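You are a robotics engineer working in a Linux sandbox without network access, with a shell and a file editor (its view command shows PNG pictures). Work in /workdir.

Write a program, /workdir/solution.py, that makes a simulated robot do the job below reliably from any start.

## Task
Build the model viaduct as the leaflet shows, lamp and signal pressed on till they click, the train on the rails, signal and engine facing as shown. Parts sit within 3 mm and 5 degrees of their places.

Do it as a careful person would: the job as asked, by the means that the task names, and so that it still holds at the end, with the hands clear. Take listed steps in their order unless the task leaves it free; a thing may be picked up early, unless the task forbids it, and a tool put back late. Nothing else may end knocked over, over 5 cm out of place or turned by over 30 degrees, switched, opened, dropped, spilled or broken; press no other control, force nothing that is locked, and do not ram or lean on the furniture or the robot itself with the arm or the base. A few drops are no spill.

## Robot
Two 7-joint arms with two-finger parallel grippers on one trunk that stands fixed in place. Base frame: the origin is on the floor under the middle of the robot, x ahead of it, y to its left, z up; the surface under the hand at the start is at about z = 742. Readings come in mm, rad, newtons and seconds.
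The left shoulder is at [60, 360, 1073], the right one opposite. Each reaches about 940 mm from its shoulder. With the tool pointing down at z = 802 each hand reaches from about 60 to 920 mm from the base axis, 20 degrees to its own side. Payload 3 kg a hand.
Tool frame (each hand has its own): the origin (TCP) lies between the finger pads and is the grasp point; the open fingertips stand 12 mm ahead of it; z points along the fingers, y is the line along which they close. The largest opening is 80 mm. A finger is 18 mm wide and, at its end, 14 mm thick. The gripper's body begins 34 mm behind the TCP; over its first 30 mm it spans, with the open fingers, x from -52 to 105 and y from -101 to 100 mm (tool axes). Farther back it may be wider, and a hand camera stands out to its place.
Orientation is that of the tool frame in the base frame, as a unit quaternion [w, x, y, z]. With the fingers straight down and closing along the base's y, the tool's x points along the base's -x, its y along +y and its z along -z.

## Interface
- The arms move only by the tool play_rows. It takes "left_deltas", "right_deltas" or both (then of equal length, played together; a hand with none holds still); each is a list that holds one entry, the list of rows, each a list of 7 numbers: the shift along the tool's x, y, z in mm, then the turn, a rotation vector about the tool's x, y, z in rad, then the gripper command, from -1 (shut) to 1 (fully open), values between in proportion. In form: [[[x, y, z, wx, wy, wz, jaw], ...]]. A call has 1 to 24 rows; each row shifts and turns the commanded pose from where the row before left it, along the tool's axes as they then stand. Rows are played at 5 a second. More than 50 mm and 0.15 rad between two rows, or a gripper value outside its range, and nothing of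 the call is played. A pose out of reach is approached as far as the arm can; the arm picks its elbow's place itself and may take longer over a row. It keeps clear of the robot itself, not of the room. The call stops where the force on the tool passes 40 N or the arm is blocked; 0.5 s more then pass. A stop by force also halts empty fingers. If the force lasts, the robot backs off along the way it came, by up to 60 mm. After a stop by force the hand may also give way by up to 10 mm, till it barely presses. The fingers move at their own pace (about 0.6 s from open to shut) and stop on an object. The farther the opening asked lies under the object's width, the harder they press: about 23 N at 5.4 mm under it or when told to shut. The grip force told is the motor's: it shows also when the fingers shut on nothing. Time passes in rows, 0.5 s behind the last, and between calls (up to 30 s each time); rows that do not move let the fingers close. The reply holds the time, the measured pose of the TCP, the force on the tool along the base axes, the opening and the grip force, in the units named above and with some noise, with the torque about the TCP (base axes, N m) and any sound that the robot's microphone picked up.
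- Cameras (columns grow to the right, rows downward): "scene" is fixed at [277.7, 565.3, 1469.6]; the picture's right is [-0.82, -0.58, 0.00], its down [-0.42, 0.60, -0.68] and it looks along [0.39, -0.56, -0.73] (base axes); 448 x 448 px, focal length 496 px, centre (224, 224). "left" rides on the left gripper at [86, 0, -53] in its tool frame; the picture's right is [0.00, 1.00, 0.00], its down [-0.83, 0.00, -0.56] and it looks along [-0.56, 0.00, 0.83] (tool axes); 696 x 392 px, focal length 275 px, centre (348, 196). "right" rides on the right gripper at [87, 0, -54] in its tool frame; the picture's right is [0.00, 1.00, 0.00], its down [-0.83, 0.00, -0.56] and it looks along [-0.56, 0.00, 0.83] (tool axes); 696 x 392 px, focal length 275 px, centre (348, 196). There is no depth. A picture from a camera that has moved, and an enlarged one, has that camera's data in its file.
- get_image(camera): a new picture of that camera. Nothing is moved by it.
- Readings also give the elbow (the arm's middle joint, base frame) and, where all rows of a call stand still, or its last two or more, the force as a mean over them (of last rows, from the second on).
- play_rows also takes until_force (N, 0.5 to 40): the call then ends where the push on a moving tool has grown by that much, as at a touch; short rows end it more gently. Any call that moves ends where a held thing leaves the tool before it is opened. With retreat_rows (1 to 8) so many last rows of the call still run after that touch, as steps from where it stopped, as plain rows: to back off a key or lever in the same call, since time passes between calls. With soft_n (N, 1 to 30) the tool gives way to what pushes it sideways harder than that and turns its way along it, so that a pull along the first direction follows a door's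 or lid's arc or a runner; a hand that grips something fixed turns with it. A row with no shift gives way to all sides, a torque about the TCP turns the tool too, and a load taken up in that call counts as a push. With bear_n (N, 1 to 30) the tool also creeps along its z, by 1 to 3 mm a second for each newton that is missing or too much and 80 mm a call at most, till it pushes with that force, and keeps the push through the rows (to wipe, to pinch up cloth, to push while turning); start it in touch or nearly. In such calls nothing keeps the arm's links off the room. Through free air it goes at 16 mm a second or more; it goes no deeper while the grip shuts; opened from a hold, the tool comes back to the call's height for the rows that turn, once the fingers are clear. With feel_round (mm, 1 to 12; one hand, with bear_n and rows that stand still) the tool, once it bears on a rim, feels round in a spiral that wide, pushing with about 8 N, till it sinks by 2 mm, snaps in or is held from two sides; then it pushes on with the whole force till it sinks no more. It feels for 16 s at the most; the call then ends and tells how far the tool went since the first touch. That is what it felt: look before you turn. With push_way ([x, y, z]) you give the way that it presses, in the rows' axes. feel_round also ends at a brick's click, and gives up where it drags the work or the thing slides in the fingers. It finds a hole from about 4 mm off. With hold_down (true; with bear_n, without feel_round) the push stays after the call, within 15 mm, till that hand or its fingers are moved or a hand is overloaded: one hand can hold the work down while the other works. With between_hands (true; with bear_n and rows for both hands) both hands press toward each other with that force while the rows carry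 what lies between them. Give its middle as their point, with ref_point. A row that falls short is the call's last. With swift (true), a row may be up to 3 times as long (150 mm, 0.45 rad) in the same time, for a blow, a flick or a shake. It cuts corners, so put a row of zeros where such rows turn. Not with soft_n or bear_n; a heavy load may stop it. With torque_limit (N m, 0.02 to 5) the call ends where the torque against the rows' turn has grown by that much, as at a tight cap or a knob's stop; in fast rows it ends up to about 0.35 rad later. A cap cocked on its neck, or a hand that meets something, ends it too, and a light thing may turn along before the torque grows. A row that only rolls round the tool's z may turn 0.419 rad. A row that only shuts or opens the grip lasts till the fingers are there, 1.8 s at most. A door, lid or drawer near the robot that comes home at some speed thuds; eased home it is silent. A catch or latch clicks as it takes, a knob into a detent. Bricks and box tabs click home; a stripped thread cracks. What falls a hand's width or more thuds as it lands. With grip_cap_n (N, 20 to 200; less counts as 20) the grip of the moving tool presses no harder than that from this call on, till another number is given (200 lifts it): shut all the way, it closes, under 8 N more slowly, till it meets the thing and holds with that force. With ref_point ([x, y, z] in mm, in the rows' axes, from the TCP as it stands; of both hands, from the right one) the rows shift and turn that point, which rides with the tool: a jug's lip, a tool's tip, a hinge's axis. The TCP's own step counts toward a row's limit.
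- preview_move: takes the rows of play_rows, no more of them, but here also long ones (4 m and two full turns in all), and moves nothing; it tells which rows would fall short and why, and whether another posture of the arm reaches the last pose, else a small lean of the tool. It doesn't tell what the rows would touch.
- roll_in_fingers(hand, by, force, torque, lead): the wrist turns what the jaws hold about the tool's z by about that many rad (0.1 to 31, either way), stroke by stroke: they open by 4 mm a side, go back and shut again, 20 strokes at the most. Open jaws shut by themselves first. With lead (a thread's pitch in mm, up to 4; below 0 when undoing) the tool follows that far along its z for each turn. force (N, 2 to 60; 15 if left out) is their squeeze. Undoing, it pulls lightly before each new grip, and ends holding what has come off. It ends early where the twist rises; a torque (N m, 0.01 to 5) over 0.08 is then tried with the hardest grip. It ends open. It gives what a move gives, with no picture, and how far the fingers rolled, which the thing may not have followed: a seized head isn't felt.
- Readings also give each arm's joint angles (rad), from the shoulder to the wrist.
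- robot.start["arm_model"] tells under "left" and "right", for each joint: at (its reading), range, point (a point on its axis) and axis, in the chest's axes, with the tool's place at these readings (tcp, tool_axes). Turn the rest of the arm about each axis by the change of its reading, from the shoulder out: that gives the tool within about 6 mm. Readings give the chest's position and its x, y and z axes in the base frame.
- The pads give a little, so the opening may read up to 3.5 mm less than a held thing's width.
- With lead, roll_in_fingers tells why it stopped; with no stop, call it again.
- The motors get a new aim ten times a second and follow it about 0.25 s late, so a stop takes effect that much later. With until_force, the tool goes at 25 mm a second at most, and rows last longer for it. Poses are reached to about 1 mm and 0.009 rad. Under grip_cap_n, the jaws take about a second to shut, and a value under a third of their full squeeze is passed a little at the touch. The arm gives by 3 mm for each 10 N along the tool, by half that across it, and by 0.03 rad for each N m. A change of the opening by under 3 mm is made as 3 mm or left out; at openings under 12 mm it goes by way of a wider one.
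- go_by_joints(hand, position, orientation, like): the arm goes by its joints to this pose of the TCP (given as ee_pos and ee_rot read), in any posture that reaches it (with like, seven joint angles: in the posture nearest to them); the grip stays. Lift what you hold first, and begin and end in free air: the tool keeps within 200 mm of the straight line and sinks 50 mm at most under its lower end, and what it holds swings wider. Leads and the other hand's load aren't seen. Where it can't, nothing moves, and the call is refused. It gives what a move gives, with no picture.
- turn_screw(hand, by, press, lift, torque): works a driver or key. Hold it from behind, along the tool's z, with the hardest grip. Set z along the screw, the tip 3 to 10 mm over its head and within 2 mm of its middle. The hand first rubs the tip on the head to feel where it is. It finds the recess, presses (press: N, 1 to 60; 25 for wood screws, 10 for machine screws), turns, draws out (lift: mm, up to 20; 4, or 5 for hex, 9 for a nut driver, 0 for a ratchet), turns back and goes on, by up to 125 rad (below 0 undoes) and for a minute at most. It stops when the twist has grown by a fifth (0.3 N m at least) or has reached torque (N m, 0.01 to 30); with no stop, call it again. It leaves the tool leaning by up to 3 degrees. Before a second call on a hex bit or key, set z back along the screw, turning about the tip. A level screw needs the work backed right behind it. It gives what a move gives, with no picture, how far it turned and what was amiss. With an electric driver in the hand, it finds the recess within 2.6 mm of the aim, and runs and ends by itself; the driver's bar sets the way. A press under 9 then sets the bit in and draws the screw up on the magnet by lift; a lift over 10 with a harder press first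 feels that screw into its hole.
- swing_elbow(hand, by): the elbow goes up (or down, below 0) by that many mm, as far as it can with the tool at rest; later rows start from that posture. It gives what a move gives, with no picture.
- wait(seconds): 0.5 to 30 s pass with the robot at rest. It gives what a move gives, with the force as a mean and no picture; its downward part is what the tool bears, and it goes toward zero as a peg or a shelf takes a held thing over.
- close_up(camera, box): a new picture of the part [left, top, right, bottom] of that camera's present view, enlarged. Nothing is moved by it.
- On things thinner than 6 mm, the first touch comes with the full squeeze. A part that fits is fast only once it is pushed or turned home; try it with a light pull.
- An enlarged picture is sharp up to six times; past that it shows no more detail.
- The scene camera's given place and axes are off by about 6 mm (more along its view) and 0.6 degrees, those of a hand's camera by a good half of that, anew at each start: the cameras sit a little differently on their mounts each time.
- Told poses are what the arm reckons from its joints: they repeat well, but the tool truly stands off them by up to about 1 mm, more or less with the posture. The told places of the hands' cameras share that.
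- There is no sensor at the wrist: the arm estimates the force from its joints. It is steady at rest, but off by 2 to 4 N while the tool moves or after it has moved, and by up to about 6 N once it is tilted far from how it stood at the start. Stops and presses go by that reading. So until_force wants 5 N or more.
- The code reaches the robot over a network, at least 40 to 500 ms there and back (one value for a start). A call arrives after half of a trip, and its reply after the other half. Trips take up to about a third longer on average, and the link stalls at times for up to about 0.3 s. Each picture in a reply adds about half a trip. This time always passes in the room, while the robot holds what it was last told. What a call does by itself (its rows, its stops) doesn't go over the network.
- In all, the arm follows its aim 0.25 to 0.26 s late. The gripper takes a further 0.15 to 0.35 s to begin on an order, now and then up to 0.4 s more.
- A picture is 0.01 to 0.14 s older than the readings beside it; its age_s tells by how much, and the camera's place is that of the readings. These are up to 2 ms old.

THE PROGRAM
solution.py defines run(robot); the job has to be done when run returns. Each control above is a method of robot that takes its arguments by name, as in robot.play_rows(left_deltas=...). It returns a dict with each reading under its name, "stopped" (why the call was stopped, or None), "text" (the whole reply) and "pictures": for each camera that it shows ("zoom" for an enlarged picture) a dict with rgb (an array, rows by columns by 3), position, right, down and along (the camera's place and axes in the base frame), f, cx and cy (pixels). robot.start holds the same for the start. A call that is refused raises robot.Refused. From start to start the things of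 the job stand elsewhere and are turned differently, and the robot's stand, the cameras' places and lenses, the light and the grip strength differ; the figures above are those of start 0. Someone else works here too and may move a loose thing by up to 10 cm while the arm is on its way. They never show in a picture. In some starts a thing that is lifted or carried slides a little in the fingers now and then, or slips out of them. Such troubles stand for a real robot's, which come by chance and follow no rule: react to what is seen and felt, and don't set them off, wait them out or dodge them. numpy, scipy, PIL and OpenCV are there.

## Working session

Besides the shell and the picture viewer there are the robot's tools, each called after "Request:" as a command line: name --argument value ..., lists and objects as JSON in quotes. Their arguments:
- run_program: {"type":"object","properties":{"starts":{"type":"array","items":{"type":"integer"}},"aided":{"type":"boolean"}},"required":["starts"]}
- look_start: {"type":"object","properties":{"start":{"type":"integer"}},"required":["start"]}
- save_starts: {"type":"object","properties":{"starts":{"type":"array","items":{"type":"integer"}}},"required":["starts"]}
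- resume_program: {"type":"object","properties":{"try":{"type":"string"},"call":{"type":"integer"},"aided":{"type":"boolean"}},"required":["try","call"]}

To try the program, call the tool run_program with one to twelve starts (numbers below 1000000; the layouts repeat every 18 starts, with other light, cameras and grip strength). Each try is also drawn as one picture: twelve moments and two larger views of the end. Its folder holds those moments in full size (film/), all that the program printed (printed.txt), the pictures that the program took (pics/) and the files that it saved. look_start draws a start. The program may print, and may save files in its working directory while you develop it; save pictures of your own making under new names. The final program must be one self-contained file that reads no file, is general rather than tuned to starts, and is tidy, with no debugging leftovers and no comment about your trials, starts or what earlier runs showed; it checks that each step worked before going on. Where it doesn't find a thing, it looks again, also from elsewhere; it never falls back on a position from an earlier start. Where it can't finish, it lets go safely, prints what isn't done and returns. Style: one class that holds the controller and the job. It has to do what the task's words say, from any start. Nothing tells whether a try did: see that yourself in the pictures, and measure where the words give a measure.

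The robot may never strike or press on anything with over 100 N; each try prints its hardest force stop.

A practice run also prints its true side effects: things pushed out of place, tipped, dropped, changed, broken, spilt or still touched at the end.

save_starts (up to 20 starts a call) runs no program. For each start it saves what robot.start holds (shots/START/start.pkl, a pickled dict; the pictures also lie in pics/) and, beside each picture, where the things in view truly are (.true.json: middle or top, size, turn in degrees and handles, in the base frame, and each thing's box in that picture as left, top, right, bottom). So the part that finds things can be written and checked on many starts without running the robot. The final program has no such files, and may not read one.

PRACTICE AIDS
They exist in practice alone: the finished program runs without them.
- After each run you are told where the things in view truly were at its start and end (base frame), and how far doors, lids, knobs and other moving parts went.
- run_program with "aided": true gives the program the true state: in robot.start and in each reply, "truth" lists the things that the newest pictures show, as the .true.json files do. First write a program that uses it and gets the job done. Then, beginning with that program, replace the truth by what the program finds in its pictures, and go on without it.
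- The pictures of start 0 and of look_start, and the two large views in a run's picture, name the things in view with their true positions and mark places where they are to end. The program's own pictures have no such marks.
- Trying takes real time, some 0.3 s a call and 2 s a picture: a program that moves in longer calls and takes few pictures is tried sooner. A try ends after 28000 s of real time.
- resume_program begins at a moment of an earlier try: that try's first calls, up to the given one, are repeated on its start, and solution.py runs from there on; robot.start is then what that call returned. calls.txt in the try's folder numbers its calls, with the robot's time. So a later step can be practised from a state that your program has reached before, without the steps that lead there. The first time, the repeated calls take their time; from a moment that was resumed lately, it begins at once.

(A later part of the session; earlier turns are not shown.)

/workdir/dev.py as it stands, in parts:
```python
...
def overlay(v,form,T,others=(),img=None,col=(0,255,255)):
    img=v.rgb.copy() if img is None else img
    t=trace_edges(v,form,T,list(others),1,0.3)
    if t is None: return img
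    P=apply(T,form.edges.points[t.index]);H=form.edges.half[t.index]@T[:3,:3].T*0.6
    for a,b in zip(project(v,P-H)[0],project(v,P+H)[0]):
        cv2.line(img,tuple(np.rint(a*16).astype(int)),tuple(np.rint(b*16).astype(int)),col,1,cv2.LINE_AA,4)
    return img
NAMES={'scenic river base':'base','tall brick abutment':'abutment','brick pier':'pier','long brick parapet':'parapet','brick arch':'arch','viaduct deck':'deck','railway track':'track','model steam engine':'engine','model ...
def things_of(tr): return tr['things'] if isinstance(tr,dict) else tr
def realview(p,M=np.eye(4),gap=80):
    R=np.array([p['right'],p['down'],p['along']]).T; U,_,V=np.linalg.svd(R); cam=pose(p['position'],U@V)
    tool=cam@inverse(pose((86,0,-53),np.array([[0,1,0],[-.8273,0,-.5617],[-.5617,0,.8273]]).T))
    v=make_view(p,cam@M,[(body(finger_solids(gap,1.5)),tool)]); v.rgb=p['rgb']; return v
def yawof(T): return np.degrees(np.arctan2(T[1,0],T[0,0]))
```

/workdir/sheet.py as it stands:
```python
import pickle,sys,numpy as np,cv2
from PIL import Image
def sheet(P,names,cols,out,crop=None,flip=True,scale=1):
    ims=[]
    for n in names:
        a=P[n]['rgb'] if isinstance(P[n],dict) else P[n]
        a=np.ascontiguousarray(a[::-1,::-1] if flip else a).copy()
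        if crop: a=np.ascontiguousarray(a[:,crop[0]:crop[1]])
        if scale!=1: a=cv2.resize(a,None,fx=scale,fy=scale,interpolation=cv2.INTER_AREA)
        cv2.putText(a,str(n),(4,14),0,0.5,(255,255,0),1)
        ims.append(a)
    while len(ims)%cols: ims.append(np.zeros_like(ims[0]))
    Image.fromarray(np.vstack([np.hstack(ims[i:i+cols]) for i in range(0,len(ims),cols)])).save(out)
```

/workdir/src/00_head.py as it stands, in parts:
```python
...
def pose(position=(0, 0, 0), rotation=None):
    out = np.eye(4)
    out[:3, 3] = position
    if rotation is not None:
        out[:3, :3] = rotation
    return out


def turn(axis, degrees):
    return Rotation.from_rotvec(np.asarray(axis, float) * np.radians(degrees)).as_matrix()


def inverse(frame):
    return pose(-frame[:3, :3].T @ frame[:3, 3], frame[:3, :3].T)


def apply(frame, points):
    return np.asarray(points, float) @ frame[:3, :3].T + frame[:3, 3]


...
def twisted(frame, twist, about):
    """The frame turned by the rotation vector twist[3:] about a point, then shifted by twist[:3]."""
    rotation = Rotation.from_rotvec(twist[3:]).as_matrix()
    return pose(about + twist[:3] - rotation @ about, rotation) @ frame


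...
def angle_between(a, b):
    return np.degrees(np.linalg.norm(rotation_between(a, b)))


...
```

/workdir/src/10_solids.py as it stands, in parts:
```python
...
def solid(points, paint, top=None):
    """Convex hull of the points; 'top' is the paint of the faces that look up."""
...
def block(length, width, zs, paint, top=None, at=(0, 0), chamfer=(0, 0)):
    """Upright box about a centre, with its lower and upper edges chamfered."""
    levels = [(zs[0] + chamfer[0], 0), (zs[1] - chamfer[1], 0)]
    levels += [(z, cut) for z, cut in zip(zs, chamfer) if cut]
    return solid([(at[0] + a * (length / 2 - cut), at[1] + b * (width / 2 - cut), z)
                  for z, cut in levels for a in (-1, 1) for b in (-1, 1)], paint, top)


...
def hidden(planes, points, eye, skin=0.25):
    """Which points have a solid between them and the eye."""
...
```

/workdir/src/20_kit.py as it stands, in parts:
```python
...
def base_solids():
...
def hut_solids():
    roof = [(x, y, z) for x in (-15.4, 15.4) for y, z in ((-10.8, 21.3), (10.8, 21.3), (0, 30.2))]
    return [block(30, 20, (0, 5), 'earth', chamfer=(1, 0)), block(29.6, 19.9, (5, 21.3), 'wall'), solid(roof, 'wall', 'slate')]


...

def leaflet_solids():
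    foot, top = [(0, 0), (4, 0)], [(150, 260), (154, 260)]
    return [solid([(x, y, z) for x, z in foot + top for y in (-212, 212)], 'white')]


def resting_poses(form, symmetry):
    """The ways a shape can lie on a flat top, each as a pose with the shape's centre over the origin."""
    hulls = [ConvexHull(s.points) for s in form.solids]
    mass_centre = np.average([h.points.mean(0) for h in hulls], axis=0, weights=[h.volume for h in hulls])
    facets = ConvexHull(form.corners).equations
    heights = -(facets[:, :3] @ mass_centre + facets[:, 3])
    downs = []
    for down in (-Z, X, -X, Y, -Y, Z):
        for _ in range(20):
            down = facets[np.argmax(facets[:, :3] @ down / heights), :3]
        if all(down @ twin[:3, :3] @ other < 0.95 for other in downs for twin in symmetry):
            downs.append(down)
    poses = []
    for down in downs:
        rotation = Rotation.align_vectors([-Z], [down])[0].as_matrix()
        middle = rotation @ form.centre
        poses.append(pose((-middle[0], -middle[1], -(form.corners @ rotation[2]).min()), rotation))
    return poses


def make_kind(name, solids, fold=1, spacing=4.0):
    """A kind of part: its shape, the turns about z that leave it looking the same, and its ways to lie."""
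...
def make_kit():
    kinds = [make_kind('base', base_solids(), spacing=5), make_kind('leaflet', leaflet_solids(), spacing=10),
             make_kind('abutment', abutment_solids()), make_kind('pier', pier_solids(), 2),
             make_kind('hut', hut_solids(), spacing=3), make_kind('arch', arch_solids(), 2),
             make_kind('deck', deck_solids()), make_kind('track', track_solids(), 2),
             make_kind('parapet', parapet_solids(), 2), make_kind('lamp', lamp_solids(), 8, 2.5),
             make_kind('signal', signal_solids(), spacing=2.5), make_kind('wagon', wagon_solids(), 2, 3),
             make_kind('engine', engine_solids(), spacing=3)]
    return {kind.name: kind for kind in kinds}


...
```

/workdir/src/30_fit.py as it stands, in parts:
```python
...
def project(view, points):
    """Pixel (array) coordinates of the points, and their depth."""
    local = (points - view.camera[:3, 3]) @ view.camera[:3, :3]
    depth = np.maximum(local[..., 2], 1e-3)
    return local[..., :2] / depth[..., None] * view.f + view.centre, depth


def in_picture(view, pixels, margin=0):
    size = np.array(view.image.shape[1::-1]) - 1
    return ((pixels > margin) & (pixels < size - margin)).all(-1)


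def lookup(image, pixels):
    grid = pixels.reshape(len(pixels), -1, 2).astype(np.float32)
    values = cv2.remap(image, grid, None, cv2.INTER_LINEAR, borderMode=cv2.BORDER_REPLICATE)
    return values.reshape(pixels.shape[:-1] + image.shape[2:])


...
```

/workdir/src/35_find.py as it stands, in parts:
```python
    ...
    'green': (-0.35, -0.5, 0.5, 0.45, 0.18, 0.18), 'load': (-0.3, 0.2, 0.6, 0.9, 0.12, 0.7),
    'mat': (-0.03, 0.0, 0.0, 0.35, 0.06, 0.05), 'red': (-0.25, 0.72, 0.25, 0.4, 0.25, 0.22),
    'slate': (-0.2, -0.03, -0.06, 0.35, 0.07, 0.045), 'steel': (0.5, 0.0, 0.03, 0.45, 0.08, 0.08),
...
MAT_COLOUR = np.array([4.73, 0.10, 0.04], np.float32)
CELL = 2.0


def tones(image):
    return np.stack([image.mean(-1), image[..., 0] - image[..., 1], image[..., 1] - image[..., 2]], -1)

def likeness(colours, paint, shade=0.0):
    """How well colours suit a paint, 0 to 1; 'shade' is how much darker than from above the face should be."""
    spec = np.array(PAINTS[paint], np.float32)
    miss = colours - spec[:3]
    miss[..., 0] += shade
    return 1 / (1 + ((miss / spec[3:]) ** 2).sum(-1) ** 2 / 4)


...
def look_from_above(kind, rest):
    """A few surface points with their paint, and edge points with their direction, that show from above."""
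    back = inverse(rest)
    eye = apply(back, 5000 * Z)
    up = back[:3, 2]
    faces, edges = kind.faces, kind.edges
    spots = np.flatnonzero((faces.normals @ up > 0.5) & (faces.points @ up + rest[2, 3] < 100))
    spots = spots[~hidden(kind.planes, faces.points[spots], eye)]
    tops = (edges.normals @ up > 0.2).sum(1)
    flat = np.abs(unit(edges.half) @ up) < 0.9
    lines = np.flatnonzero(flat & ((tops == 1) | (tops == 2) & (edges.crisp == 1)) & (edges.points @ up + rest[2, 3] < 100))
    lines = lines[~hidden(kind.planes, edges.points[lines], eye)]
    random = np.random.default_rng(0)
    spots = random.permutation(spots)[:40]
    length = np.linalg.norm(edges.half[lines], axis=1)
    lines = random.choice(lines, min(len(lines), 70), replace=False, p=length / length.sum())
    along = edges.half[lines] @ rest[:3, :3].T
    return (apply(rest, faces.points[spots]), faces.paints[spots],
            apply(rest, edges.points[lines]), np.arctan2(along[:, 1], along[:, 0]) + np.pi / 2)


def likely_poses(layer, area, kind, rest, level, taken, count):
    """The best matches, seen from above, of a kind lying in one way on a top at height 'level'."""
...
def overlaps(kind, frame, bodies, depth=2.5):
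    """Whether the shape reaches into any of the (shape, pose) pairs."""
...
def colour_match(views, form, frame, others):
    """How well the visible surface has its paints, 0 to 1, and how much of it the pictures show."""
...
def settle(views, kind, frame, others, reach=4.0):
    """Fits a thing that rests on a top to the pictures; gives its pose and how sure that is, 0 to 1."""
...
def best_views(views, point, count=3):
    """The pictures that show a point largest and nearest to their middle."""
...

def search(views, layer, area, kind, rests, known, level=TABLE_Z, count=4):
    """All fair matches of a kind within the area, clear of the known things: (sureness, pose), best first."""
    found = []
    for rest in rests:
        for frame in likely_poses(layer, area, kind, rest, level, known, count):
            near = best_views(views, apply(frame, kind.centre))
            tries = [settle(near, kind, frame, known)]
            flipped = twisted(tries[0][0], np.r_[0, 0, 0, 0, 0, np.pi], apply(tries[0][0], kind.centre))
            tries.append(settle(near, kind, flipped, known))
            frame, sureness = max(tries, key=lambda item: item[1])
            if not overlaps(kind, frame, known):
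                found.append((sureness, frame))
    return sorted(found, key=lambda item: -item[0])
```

View /workdir/v/a.png

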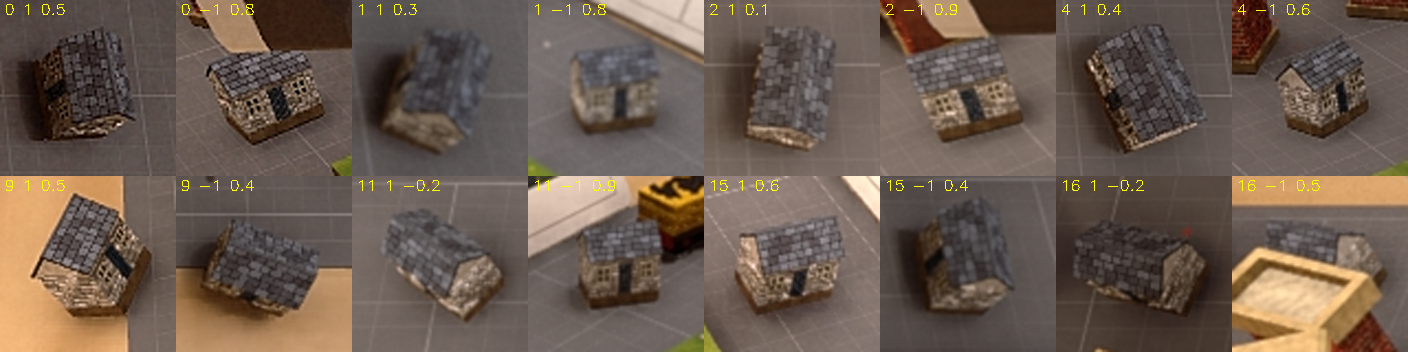

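```bash
cd /workdir; python - <<'E'
s=open('src/20_kit.py').read()
s=s.replace("""block(29.6, 19.9, (5, 21.3), 'wall'), solid(roof, 'wall', 'slate')]""","""block(29.6, 19.9, (5, 21.3), 'wall'),
            block(5.4, 20.1, (5, 18), 'door'), solid(roof, 'wall', 'slate')]""")
a=s.index("def leaflet_solids"); b=s.index("def resting_poses")
s=s[:a]+s[b:]
s=s.replace("""make_kind('base', base_solids(), spacing=5), make_kind('leaflet', leaflet_solids(), spacing=10),
""","""make_kind('base', base_solids(), spacing=5),
""").replace("hut_solids(), spacing=3)","hut_solids(), 2, 3)")
open('src/20_kit.py','w').write(s)
s=open('src/35_find.py').read()
s=s.replace("""CELL = 2.0
""","""CELL = 2.0
# The marks that tell which way round a nearly symmetric part lies: their paint, and points on them.
MARKS = {'base': ('cream', [(-70 + x, -44 + y, 9.2) for x in (-8, 0, 8) for y in (-4, 4)]),
         'deck': ('brass', [(x, 21.5, z) for x in (-103, 103) for z in (18, 20, 21.5)])}
""")
s=s.replace('''def search(views''','''def right_way_round(views, kind, frame):
    """Of a nearly symmetric part's two headings, the one in which its marks show."""
    if kind.name not in MARKS:
        return frame
    paint, marks = MARKS[kind.name]

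    def marked(heading):
        total = 0.0
        for view in views:
            pixels = project(view, apply(heading, marks))[0]
            total += likeness(lookup(view.colours, pixels), paint) @ in_picture(view, pixels)
        return total
    print('marks',kind.name,marked(frame),marked(frame @ pose(rotation=turn(Z, 180)))) #D
    return max((frame, frame @ pose(rotation=turn(Z, 180))), key=marked)


def find_mat(layer, area):
    """The grey mat's near, right, far and left edge."""
    colours, _, seen = layer(TABLE_Z)
    grey = ((likeness(colours, 'mat') > 0.6) & (seen > 0)).astype(np.uint8)
    grey = cv2.morphologyEx(grey, cv2.MORPH_OPEN, np.ones((5, 5), np.uint8))
    edges = []
    for axis in (0, 1):
        share = grey.mean(1 - axis)
        runs, count = ndimage.label(ndimage.binary_closing(np.pad(share > 0.12 * share.max(), 10), iterations=10)[10:-10])
        if count == 0:
            return None
        run = np.flatnonzero(runs == 1 + np.argmax(ndimage.sum(share, runs, range(1, count + 1))))
        edges.append(area[axis] + CELL * run[[0, -1]])
    return np.array(edges).T.ravel()


def find_leaflets(layer, area, mat):
    """The stretches of y over which a white leaflet stands behind the mat."""
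    colours, _, seen = layer(TABLE_Z)
    rows = slice(int((mat[2] + 12 - area[0]) / CELL), int((mat[2] + 30 - area[0]) / CELL))
    paper = ((likeness(colours[rows], 'paper') > 0.5) | (seen[rows] == 0)).mean(0) > 0.4
    paper = ndimage.binary_closing(np.pad(paper, 100, 'edge'), iterations=20)
    runs = ndimage.find_objects(ndimage.label(paper)[0])
    return [(area[1] + CELL * (run.start - 100), area[1] + CELL * (run.stop - 100)) for run, in runs
            if run.stop - run.start > 40]


def search(views''')
s=s.replace("""                found.append((sureness, frame))""","""                found.append((sureness, right_way_round(near, kind, frame)))""")
s=s.replace("""'mat': (-0.03, 0.0, 0.0, 0.35, 0.06, 0.05), ""","""'mat': (-0.03, 0.0, 0.0, 0.35, 0.06, 0.05), 'paper': (0.55, 0.02, 0.04, 0.5, 0.08, 0.09),
    """)
open('src/35_find.py','w').write(s)
E
cat > d7.py <<'E'
from dev import *
K=make_kit(); cal=pickle.load(open('cal.pkl','rb'))[0]
if len(sys.argv)<2:
  for k,f in K.items(): print(k,[inverse(r)[:3,2].round(2).tolist() for r in f.rests])
COUNT=dict(base=1,deck=1,track=1,arch=3,abutment=2,pier=2,parapet=2,engine=1,wagon=1,signal=1,lamp=1,hut=1)
for s in map(int,sys.argv[1:] or [0]):
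    P=pickle.load(open(f'runs/007_start{s}/pics.pkl','rb')); t0=time.time()
    views=[realview(P[f's_{h}{i}'],cal[s,h]) for h in('left','right') for i in range(6)]
    area=(380,-600,1040,600); layer=cache(partial(plan_layer,views,area)); known=[]; tr=things_of(P['start']['truth']); out=[]
    mat=find_mat(layer,area); print(mat,mat[2:]-mat[:2],find_leaflets(layer,area,mat))
    for name,n in COUNT.items():
        k=K[name]; rests=[r for r in k.rests if (abs(r[2,2])<.5 if name in('lamp','signal') else r[2,2]>.9)]
        res=search(views,layer,area,k,rests,known,count=n+2); got=[]
        for sc,T in res:
            if overlaps(k,T,known): continue
            c=apply(T,k.centre); d=min([np.linalg.norm(c-t['centre']) for t in tr if NAMES.get(t['name'])==name] or [-1])
            dy=min([abs((yawof(T)-t['yaw']+180/len(k.symmetry))%(360/len(k.symmetry))-180/len(k.symmetry)) for t in tr if NAMES.get(t['name'])==name] or [-1])
            if len(got)<n: known.append((k,T)); got.append(f'{sc:.2f}'+(f'({c[:2].round()},{yawof(T):.0f},up={T[2,:3]})' if d<0 else f'!d={d:.0f},{dy:.0f}' if d>2.5 or(dy>3 and name!='lamp') else ''))
            else: got.append(f'| {sc:.2f}'); break
        out.append(name+' '+' '.join(got))
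    print(s,round(time.time()-t0),'; '.join(out),flush=True)
    pickle.dump((mat,find_leaflets(layer,area,mat),[(k.name,T) for k,T in known]),open(f'v/known{s}.pkl','wb'))
E
export OMP_NUM_THREADS=1 OPENBLAS_NUM_THREADS=1; (python d7.py 0 1 2 4 > o1.txt 2>&1 &  python d7.py 9 11 15 16 > o2.txt 2>&1; wait); cat o1.txt o2.txt | awk '/^marks/{printf "%s %.1f %.1f; ",$2,$3,$4; next}{print}'; python d7.py 2>&1 | head -12; python - <<'E'
import json,glob
t=json.load(open(glob.glob(f'/workdir/shots/12/pics/*scene*.true.json')[0])); t=t['things'] if isinstance(t,dict) else t
print([x for x in t if 'abut' in x['name']])
E
```

```text
[ 472. -392.  796.  360.] [324. 752.] [(-760.0, -444.0), (-224.0, 196.0)]
base 0.0 16.3; base 0.9 0.8; base 0.3 0.0; deck 14.5 4.6; deck 2.1 2.0; deck 1.8 1.5; 0 29 base 0.75; deck 0.69; track 0.77!d=3,0; arch 0.91 0.72 0.71 | 0.17; abutment 0.68 0.61 | 0.10; pier 0.69 0.68 | 0.23; parapet 0.80 0.47 | 0.15; engine 0.56 | 0.03; wagon 0.49 | 0.10; signal 0.62([ 753. -344.],-92,up=[ 0.    0.99 -0.11]) | 0.16; lamp 0.52!d=3,1 | 0.10; hut 0.65 | 0.09
[ 470. -440.  796.  312.] [326. 752.] [(-760.0, -492.0), (-240.0, 178.0), (492.0, 760.0)]
base 0.0 17.6; base 1.9 0.0; base 0.0 1.1; deck 15.3 4.1; deck 1.1 1.0; deck 1.0 1.7; 1 28 base 0.51; deck 0.61 | 0.18; track 0.65; arch 0.58 0.56 0.55; abutment 0.44 0.43 | 0.34; pier 0.63 0.60 | 0.04; parapet 0.66 0.53 | 0.08; engine 0.54 | 0.00; wagon 0.51 | 0.05; signal 0.42([703. -36.],148,up=[-0.    0.99 -0.1 ]) | 0.16; lamp 0.54 | 0.13; hut 0.53 | 0.09
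[ 570. -440.  894.  312.] [324. 752.] [(-760.0, -492.0), (-264.0, 154.0), (416.0, 760.0)]
base 18.0 0.0; base 0.0 1.4; base 0.0 0.0; deck 16.8 4.6; deck 1.4 1.4; deck 1.2 1.0; 2 28 base 0.63; deck 0.75!d=3,0 | 0.19; track 0.42 | 0.18; arch 0.74 0.66 0.55 | 0.47; abutment 0.56 0.08!d=246,50 | 0.04; pier 0.68 0.07!d=90,70 | 0.07; parapet 0.63 0.60; engine 0.48!d=3,0 | 0.00; wagon 0.46 | 0.10; signal 0.56([ 835. -373.],93,up=[-0.    0.99 -0.11]) | 0.24; lamp 0.60 | 0.10; hut 0.53 | 0.12
[ 470. -292.  796.  462.] [326. 754.] [(-760.0, -342.0), (-124.0, 294.0)]
base 0.0 0.0; base 0.0 0.6; base 0.0 0.9; deck 17.2 5.0; deck 5.0 3.6; deck 4.0 2.9; 4 29 base 0.65!d=2,180; deck 0.72; track 0.62; arch 0.72 0.66 0.63; abutment 0.82 0.36!d=86,52 | 0.31; pier 0.61 0.26!d=266,4; parapet 0.70 0.49 | 0.29; engine 0.60 | 0.05; wagon 0.57 | 0.08; signal 0.45([ 694. -165.],19,up=[-0.    0.99 -0.1 ]) | 0.21; lamp 0.56 | 0.11; hut 0.65 | 0.12
[ 568. -444.  894.  312.] [326. 756.] [(-760.0, -496.0), (-278.0, 146.0), (436.0, 760.0)]
base 17.8 0.0; base 0.0 1.8; base 0.0 0.0; deck 13.7 3.6; deck 2.5 1.9; deck 0.9 1.7; 9 29 base 0.69; deck 0.70!d=3,1 | 0.18; track 0.45; arch 0.72 0.70 0.60 | 0.03; abutment 0.10!d=285,58 0.10!d=321,58; pier 0.78 0.70 | 0.18; parapet 0.81!d=4,1 0.65 | 0.09; engine 0.45!d=3,1 | 0.10; wagon 0.50!d=3,0 | 0.24; signal 0.50([ 776. -320.],103,up=[-0.    0.99 -0.1 ]) | 0.25; lamp 0.39!d=3,1 | 0.14; hut 0.50 | 0.12
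[ 520. -294.  848.  462.] [328. 756.] [(-760.0, -344.0), (-126.0, 290.0)]
base 17.8 0.0; base 1.4 0.1; base 1.2 0.0; deck 17.2 4.7; deck 3.1 2.8; deck 3.1 5.1; 11 29 base 0.66; deck 0.93; track 0.62!d=4,0 | 0.22; arch 0.72 0.71 0.60; abutment 0.65 0.13!d=228,13 | 0.11; pier 0.80 0.80 | 0.17; parapet 0.84 0.79 | 0.11; engine 0.52!d=3,1 | 0.00; wagon 0.48 | 0.27; signal 0.57([ 675. -117.],59,up=[ 0.    0.99 -0.1 ]) | 0.21; lamp 0.81 | 0.19; hut 0.72 | 0.17
[ 522. -440.  848.  312.] [326. 752.] [(-264.0, 158.0), (420.0, 760.0)]
base 17.6 0.0; base 0.0 1.2; base 0.0 0.0; deck 3.8 15.3; deck 3.5 2.9; deck 1.8 2.0; 15 29 base 0.59; deck 0.72!d=4,0; track 0.55!d=4,1 | 0.18; arch 0.57 0.56 0.54; abutment 0.53 0.48 | 0.37; pier 0.68 0.66 | 0.04; parapet 0.58!d=3,0 0.53!d=232,19 | 0.53; engine 0.53 | 0.00; wagon 0.49 | 0.10; signal 0.49([ 726. -222.],112,up=[ 0.    0.99 -0.11]) | 0.24; lamp 0.66 | 0.24; hut 0.61 | 0.10
[ 470. -442.  796.  312.] [326. 754.] [(-760.0, -494.0), (-288.0, 130.0)]
base 17.7 0.0; base 0.0 0.6; base 1.9 0.0; deck 16.4 4.5; deck 0.8 1.0; deck 4.5 2.7; 16 28 base 0.55; deck 0.62 | 0.24; track 0.67 | 0.31; arch 0.62 0.54 0.48; abutment 0.61 0.42 | 0.28; pier 0.59 0.58 | 0.23; parapet 0.69 0.53 | 0.12; engine 0.49 | 0.00; wagon 0.48 | 0.26; signal 0.46([ 750. -172.],96,up=[-0.    0.99 -0.1 ]) | 0.25; lamp 0.69 | 0.09; hut 0.58 | 0.12
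base [[0.0, 0.0, 1.0], [-1.0, 0.0, 0.0], [1.0, 0.0, 0.0], [-0.0, -1.0, 0.0], [0.0, 1.0, 0.0], [-0.0, 0.0, -1.0]]
abutment [[0.0, 0.0, 1.0], [-1.0, 0.0, 0.0], [1.0, 0.0, 0.04], [-0.0, -1.0, 0.04], [0.0, 1.0, 0.04], [-0.0, 0.0, -1.0]]
pier [[0.0, 0.0, 1.0], [-1.0, 0.0, 0.04], [-0.0, -1.0, 0.04], [-0.0, 0.0, -1.0]]
hut [[0.0, 0.0, 1.0], [-1.0, 0.0, 0.02], [-0.0, -1.0, 0.04], [0.0, 0.64, -0.77]]
arch [[0.0, 0.0, 1.0], [-1.0, 0.0, 0.0], [-0.0, -1.0, 0.0], [-0.0, 0.0, -1.0]]
deck [[0.0, 0.0, 1.0], [-1.0, 0.0, 0.0], [1.0, 0.0, 0.0], [-0.0, -1.0, 0.0], [0.0, 1.0, 0.0], [0.0, 0.14, -0.99]]
track [[0.0, 0.0, 1.0], [-1.0, 0.0, 0.0], [-0.0, -1.0, 0.0], [-0.0, 0.0, -1.0]]
parapet [[0.0, 0.0, 1.0], [-1.0, 0.0, 0.0], [-0.0, -1.0, 0.01], [-0.0, 0.0, -1.0]]
lamp [[0.0, 0.0, 1.0], [-1.0, 0.0, -0.07], [-0.0, 0.0, -1.0]]
signal [[0.0, 0.0, 1.0], [-0.99, 0.0, -0.12], [0.91, -0.38, 0.14], [-0.0, -0.99, -0.12], [0.0, 0.99, -0.11], [-0.0, 0.0, -1.0]]
wagon [[0.0, 0.0, 1.0], [-1.0, 0.0, -0.03], [-0.0, -1.0, 0.0], [-0.0, 0.0, -1.0]]
engine [[0.0, 0.0, 1.0], [-0.99, 0.0, -0.12], [1.0, 0.0, -0.04], [-0.0, -1.0, 0.01], [-0.0, 1.0, 0.01], [-0.0, 0.0, -1.0]]
[{'name': 'tall brick abutment', 'centre': [515.0, 302.0, 755.0], 'size': [30.0, 44.0, 94.0], 'yaw': 5.0, 'tilt': 90, 'foot_top_z': [740.0, 770.0], 'box': [46, 227, 86, 265]}, {'name': 'tall brick abutment', 'centre': [691.0, 185.0, 789.0], 'size': [30.0, 44.0, 94.0], 'yaw': 136.0, 'tilt': 0, 'foot_top_z': [742.0, 836.0], 'box': [146, 193, 161, 222]}]
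```

```bash
cd /workdir
cat > d10.py <<'E'
from dev import *
K=make_kit(); cal=pickle.load(open('cal.pkl','rb'))[0]; ims={}
for s,names in ((2,['s_left1','s_left2']),(4,['s_left0','s_left1']),(9,['s_left1','s_left2']),(11,['s_left1','s_left2'])):
    P=pickle.load(open(f'runs/007_start{s}/pics.pkl','rb')); known=pickle.load(open(f'v/known{s}.pkl','rb'))[2]
    print(s,[(t['name'][-8:],t['centre'],t['yaw'],t['tilt']) for t in things_of(P['start']['truth']) if 'abut' in t['name'] or 'pier' in t['name']])
    for n in names:
        v=realview(P[n],cal[s,'left']); img=v.rgb.copy()
        for k,T in known: img=overlay(v,K[k],T,img=img)
        ims[f'{s}{n}']=img
sheet(ims,list(ims),2,'v/a.png')
s=15;P=pickle.load(open(f'runs/007_start{s}/pics.pkl','rb'));print([(t['centre'],t['yaw']) for t in things_of(P['start']['truth']) if 'parapet' in t['name']],[(T[:3,3],yawof(T)) for k,T in pickle.load(open(f'v/known{s}.pkl','rb'))[2] if k=='parapet'])
E
python d10.py
```

```text
2 [('abutment', [773.0, 170.0, 789.0], 5.0, 0), ('ick pier', [840.0, 78.0, 771.0], -19.0, 0), ('abutment', [867.0, 197.0, 789.0], 7.0, 0), ('ick pier', [907.0, 275.0, 771.0], 17.0, 5)]
4 [('abutment', [773.0, 371.0, 789.0], -140.0, 0), ('ick pier', [743.0, 238.0, 771.0], 174.0, 0), ('abutment', [608.0, 457.0, 789.0], 85.0, 0), ('ick pier', [688.0, 369.0, 771.0], -44.0, 0)]
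9 [('abutment', [885.0, 247.0, 789.0], 54.0, 0), ('ick pier', [768.0, 134.0, 771.0], -102.0, 0), ('abutment', [742.0, 210.0, 789.0], -154.0, 0), ('ick pier', [819.0, 213.0, 771.0], 159.0, 0)]
11 [('abutment', [664.0, 299.0, 789.0], -167.0, 0), ('ick pier', [735.0, 304.0, 771.0], -170.0, 0), ('abutment', [803.0, 287.0, 789.0], -146.0, 0), ('ick pier', [768.0, 388.0, 771.0], -71.0, 0)]
[([619.0, -302.0, 751.0], -88.0), ([650.0, -330.0, 751.0], -90.0)] [(array([ 620.01, -299.97,  739.78]), 92.12497242653328), (array([547.84, -80.91, 742.41]), -109.08533167176245)]
```

View /workdir/v/a.png

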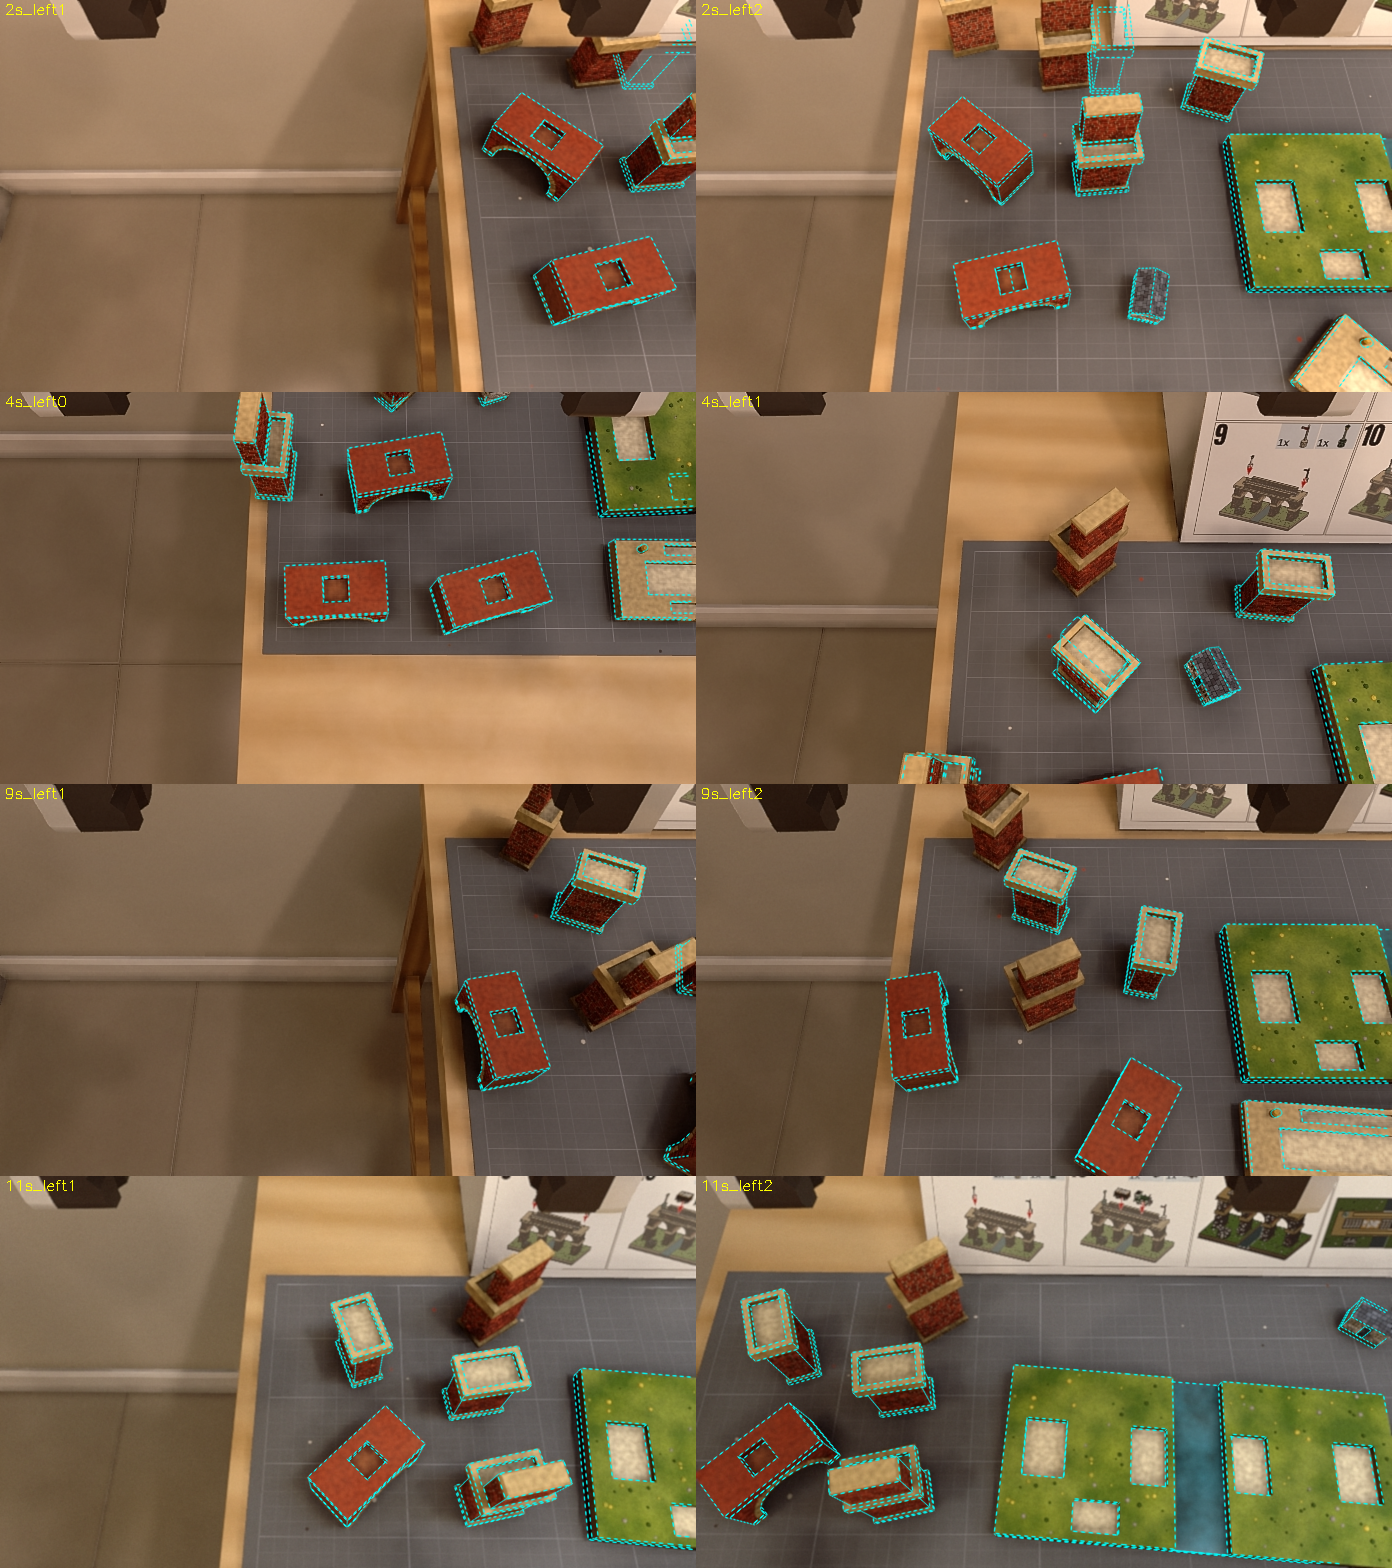

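```bash
cd /workdir; cat > d11.py <<'E'
from dev import *
K=make_kit(); cal=pickle.load(open('cal.pkl','rb'))[0]
k=K['abutment']; rest=k.rests[0]
for s in (4,9,11,1):
    P=pickle.load(open(f'runs/007_start{s}/pics.pkl','rb'))
    views=[realview(P[f's_{h}{i}'],cal[s,h]) for h in('left','right') for i in range(6)]
    area=(380,-600,1040,600); layer=cache(partial(plan_layer,views,area))
    known=[(K[n],T) for n,T in pickle.load(open(f'v/known{s}.pkl','rb'))[2] if n in('base','deck','arch','track')]
    c=likely_poses(layer,area,k,rest,742,known,30)
    for t in things_of(P['start']['truth']):
        if 'abut' not in t['name']: continue
        R=turn(Z,t['yaw']); T=pose(np.array(t['centre'])-R@k.centre,R)
        d=[np.linalg.norm(apply(f,k.centre)-t['centre']) for f in c]; i=int(np.argmin(d))
        near=best_views(views,apply(T,k.centre)); f,sure=settle(near,k,T,known)
        sp,paints,ln,nm=look_from_above(k,rest); L={}
        for p,pa in zip(sp,paints):
            w=apply(T@inverse(rest),p); col=layer(4*round(w[2]/4))[0][int((w[0]-area[0])/2),int((w[1]-area[1])/2)]; L.setdefault(pa,[]).append(col)
        print(s,t['centre'],'rank',i,'d',round(d[i]),'dyaw',round(yawof(c[i])-t['yaw']),'true sure',round(sure,2),colour_match(near,k,f,known),{p:(len(v),np.median(v,0),likeness(np.array(v),p).mean().round(2)) for p,v in L.items()})
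E
python d11.py
```

```text
4 [773.0, 371.0, 789.0] rank 28 d 1 dyaw 5 true sure 0.6 (0.784947505035878, 1.0) {'stone': (25, array([0.37, 0.13, 0.33], dtype=float32), 0.87), 'cream': (15, array([-0.14,  0.42,  0.31], dtype=float32), 0.0)}
4 [608.0, 457.0, 789.0] rank 0 d 1 dyaw 5 true sure 0.82 (0.8741059322742877, 0.9849056603773585) {'stone': (25, array([0.43, 0.13, 0.34], dtype=float32), 0.97), 'cream': (15, array([0.23, 0.09, 0.23], dtype=float32), 0.69)}
9 [885.0, 247.0, 789.0] rank 17 d 74 dyaw -73 true sure 0.7 (0.836694662299379, 0.8065099457504521) {'stone': (25, array([0., 0., 0.], dtype=float32), 0.25), 'cream': (15, array([0.28, 0.1 , 0.25], dtype=float32), 0.58)}
9 [742.0, 210.0, 789.0] rank 13 d 0 dyaw 0 true sure 0.63 (0.7504585531149733, 1.0) {'stone': (25, array([0.33, 0.13, 0.33], dtype=float32), 0.83), 'cream': (15, array([-0.29,  0.37,  0.29], dtype=float32), 0.01)}
11 [664.0, 299.0, 789.0] rank 0 d 1 dyaw 0 true sure 0.65 (0.8275647248036253, 1.0) {'stone': (25, array([0.43, 0.12, 0.31], dtype=float32), 0.89), 'cream': (15, array([0.28, 0.12, 0.31], dtype=float32), 0.37)}
11 [803.0, 287.0, 789.0] rank 12 d 1 dyaw -2 true sure 0.57 (0.7138555951442581, 1.0) {'stone': (25, array([0.39, 0.11, 0.31], dtype=float32), 0.89), 'cream': (15, array([-0.53,  0.51,  0.31], dtype=float32), 0.0)}
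1 [733.0, 180.0, 789.0] rank 2 d 1 dyaw 2 true sure 0.44 (0.7614573022232518, 1.0) {'stone': (25, array([0.31, 0.14, 0.35], dtype=float32), 0.84), 'cream': (15, array([-0.33,  0.43,  0.32], dtype=float32), 0.01)}
1 [659.0, 207.0, 789.0] rank 0 d 1 dyaw 0 true sure 0.43 (0.7556579401045138, 1.0) {'stone': (25, array([0.44, 0.12, 0.33], dtype=float32), 0.87), 'cream': (15, array([0.03, 0.3 , 0.32], dtype=float32), 0.05)}
```

```bash
cd /workdir; python - <<'E'
s=open('src/35_find.py').read()
s=s.replace("""    spots = spots[~hidden(kind.planes, faces.points[spots], eye)]
""","""    for slant in (X, -X, Y, -Y):
        spots = spots[~hidden(kind.planes, faces.points[spots], apply(back, 5000 * Z + 1200 * slant))]
""")
a=s.index("def search(views")
s=s[:a]+'''def search(views, layer, area, kind, rests, known, level=TABLE_Z, count=4):
    """Fair matches of a kind within the area and clear of the known things, as (sureness, kind, pose)."""
    guesses = []
    for rest in rests:
        for frame in likely_poses(layer, area, kind, rest, level, known, 6 * count):
            near = best_views(views, apply(frame, kind.centre))
            for guess in (frame, twisted(frame, np.r_[0, 0, 0, 0, 0, np.pi], apply(frame, kind.centre))):
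                if guess is frame or all(angle_between(guess, frame @ twin) > 20 for twin in kind.symmetry):
                    colour, showing = colour_match(near, kind, guess, known)
                    guesses.append((colour * min(1.0, 0.4 + showing), guess, near))
    found = []
    for _, guess, near in sorted(guesses, key=lambda item: -item[0])[:2 * count]:
        frame, sureness = settle(near, kind, guess, known)
        if not overlaps(kind, frame, known):
            found.append((sureness, kind, right_way_round(best_views(views, frame[:3, 3], 8), kind, frame)))
    return found
'''
s=s.replace("""    print('marks',kind.name,marked(frame),marked(frame @ pose(rotation=turn(Z, 180)))) #D
""","")
open('src/35_find.py','w').write(s)
E
cat > d7.py <<'E'
from dev import *
K=make_kit(); cal=pickle.load(open('cal.pkl','rb'))[0]
COUNT=dict(base=1,deck=1,track=1,arch=3,abutment=2,pier=2,parapet=2,engine=1,wagon=1,signal=1,lamp=1,hut=1)
for s in map(int,sys.argv[1:] or [0]):
    P=pickle.load(open(f'runs/007_start{s}/pics.pkl','rb')); t0=time.time()
    views=[realview(P[f'{c}_{h}{i}'],cal[s,h]) for h in('left','right') for c,n in (('s',6),('c',4)) for i in range(n)]
    area=(380,-600,1040,600); layer=cache(partial(plan_layer,views[:6]+views[10:16],area)); known=[]; tr=things_of(P['start']['truth']); out={}
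    mat=find_mat(layer,area)
    for group in (['base'],['deck','arch','track'],['abutment','pier','parapet','engine','wagon','signal','lamp','hut']):
      res=[]
      for name in group:
        k=K[name]; rests=[r for r in k.rests if (abs(r[2,2])<.5 if name in('lamp','signal') else r[2,2]>.9)]
        res+=search(views,layer,area,k,rests,known,count=COUNT[name]+2)
      for sc,k,T in sorted(res,key=lambda r:-r[0]):
            if overlaps(k,T,known): continue
            name=k.name; got=out.setdefault(name,[]); n=COUNT[name]
            c=apply(T,k.centre); d=min([np.linalg.norm(c-t['centre']) for t in tr if NAMES.get(t['name'])==name] or [-1])
            dy=min([abs((yawof(T)-t['yaw']+180/len(k.symmetry))%(360/len(k.symmetry))-180/len(k.symmetry)) for t in tr if NAMES.get(t['name'])==name] or [-1])
            if len(got)<n: known.append((k,T)); got.append(f'{sc:.2f}'+(f'!d={d:.0f},{dy:.0f}' if d>4 or(dy>3 and name!='lamp') else ''))
            elif len(got)==n: got.append(f'| {sc:.2f}')
    print(s,round(time.time()-t0),'; '.join(n+' '+' '.join(g) for n,g in out.items()),flush=True)
    pickle.dump((mat,find_leaflets(layer,area,mat),[(k.name,T) for k,T in known]),open(f'v/known{s}.pkl','wb'))
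E
export OMP_NUM_THREADS=1 OPENBLAS_NUM_THREADS=1; (python d7.py 0 1 2 4 > o1.txt 2>&1 &  python d7.py 9 11 15 16 > o2.txt 2>&1; wait); cat o1.txt o2.txt
```

```text
0 30 base 0.69; arch 0.90 0.76 0.72 | 0.22; track 0.76 | 0.25; deck 0.74 | 0.24; parapet 0.75 0.45 | 0.28; abutment 0.68 0.61 | 0.10; pier 0.67 0.55 | 0.13; hut 0.65 | 0.14; signal 0.54 | 0.26; engine 0.52 | 0.04; lamp 0.49 | 0.19; wagon 0.44 | 0.22
1 30 base 0.61; deck 0.69 | 0.06; track 0.60 | 0.22; arch 0.58 0.56 0.55 | 0.15; hut 0.62 | 0.10; pier 0.61 0.51 | 0.12; parapet 0.59 0.51 | 0.25; lamp 0.54 | 0.13; engine 0.54 | 0.04; wagon 0.44 | 0.18; abutment 0.44 0.43 | 0.10; signal 0.22 | 0.19
2 31 base 0.69; arch 0.74 0.59 0.55 | 0.28; deck 0.70 | 0.09; track 0.42 | 0.28; pier 0.62 0.45!d=89,9 | 0.17; abutment 0.58 0.07!d=248,83 | 0.04; lamp 0.57 | 0.16; parapet 0.55 0.51 | 0.19; hut 0.52 | 0.10; engine 0.50 | 0.06; signal 0.49 | 0.29; wagon 0.47 | 0.11
4 30 base 0.72; deck 0.81 | 0.10; arch 0.69 0.64 0.62 | 0.17; track 0.60 | 0.19; abutment 0.82 0.51 | 0.14; parapet 0.68 0.49 | 0.30; pier 0.68 0.61 | 0.14; engine 0.56 | 0.04; hut 0.55 | 0.11; lamp 0.49 | 0.24; wagon 0.47 | 0.39; signal 0.45 | 0.18
9 32 base 0.74; deck 0.85 | 0.10; arch 0.72 0.72 0.55 | 0.25; track 0.48!d=23,1; parapet 0.78 0.39 | 0.12; pier 0.75 0.70 | 0.48; abutment 0.63 0.04!d=286,26 | 0.03; wagon 0.57 | 0.24; lamp 0.53 | 0.22; hut 0.50 | 0.15; engine 0.42 | 0.08; signal 0.42 | 0.34
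11 31 base 0.77; deck 0.88 | 0.12; arch 0.64 0.63 0.56 | 0.17; track 0.59 | 0.21; pier 0.80 0.74 | 0.14; parapet 0.79 0.68 | 0.42; hut 0.73 | 0.09; lamp 0.72 | 0.22; abutment 0.63 0.56 | 0.07; signal 0.57 | 0.23; engine 0.52 | 0.06; wagon 0.46 | 0.27
15 31 base 0.62; deck 0.82; arch 0.59 0.57 0.53 | 0.15; track 0.54 | 0.24; lamp 0.66 | 0.24; hut 0.65 | 0.12; pier 0.65 0.63 | 0.08; parapet 0.54 0.48 | 0.32; abutment 0.53 0.48 | 0.07; engine 0.51 | 0.06; signal 0.47 | 0.24; wagon 0.46 | 0.25
16 31 base 0.59; deck 0.77 | 0.24; track 0.61 | 0.33; arch 0.59 0.53 0.48; parapet 0.74 0.44 | 0.27; lamp 0.65 | 0.18; hut 0.58 | 0.12; pier 0.58 0.57 | 0.10; engine 0.58 | 0.04; abutment 0.53 0.41 | 0.05; wagon 0.44 | 0.26; signal 0.43 | 0.25
```

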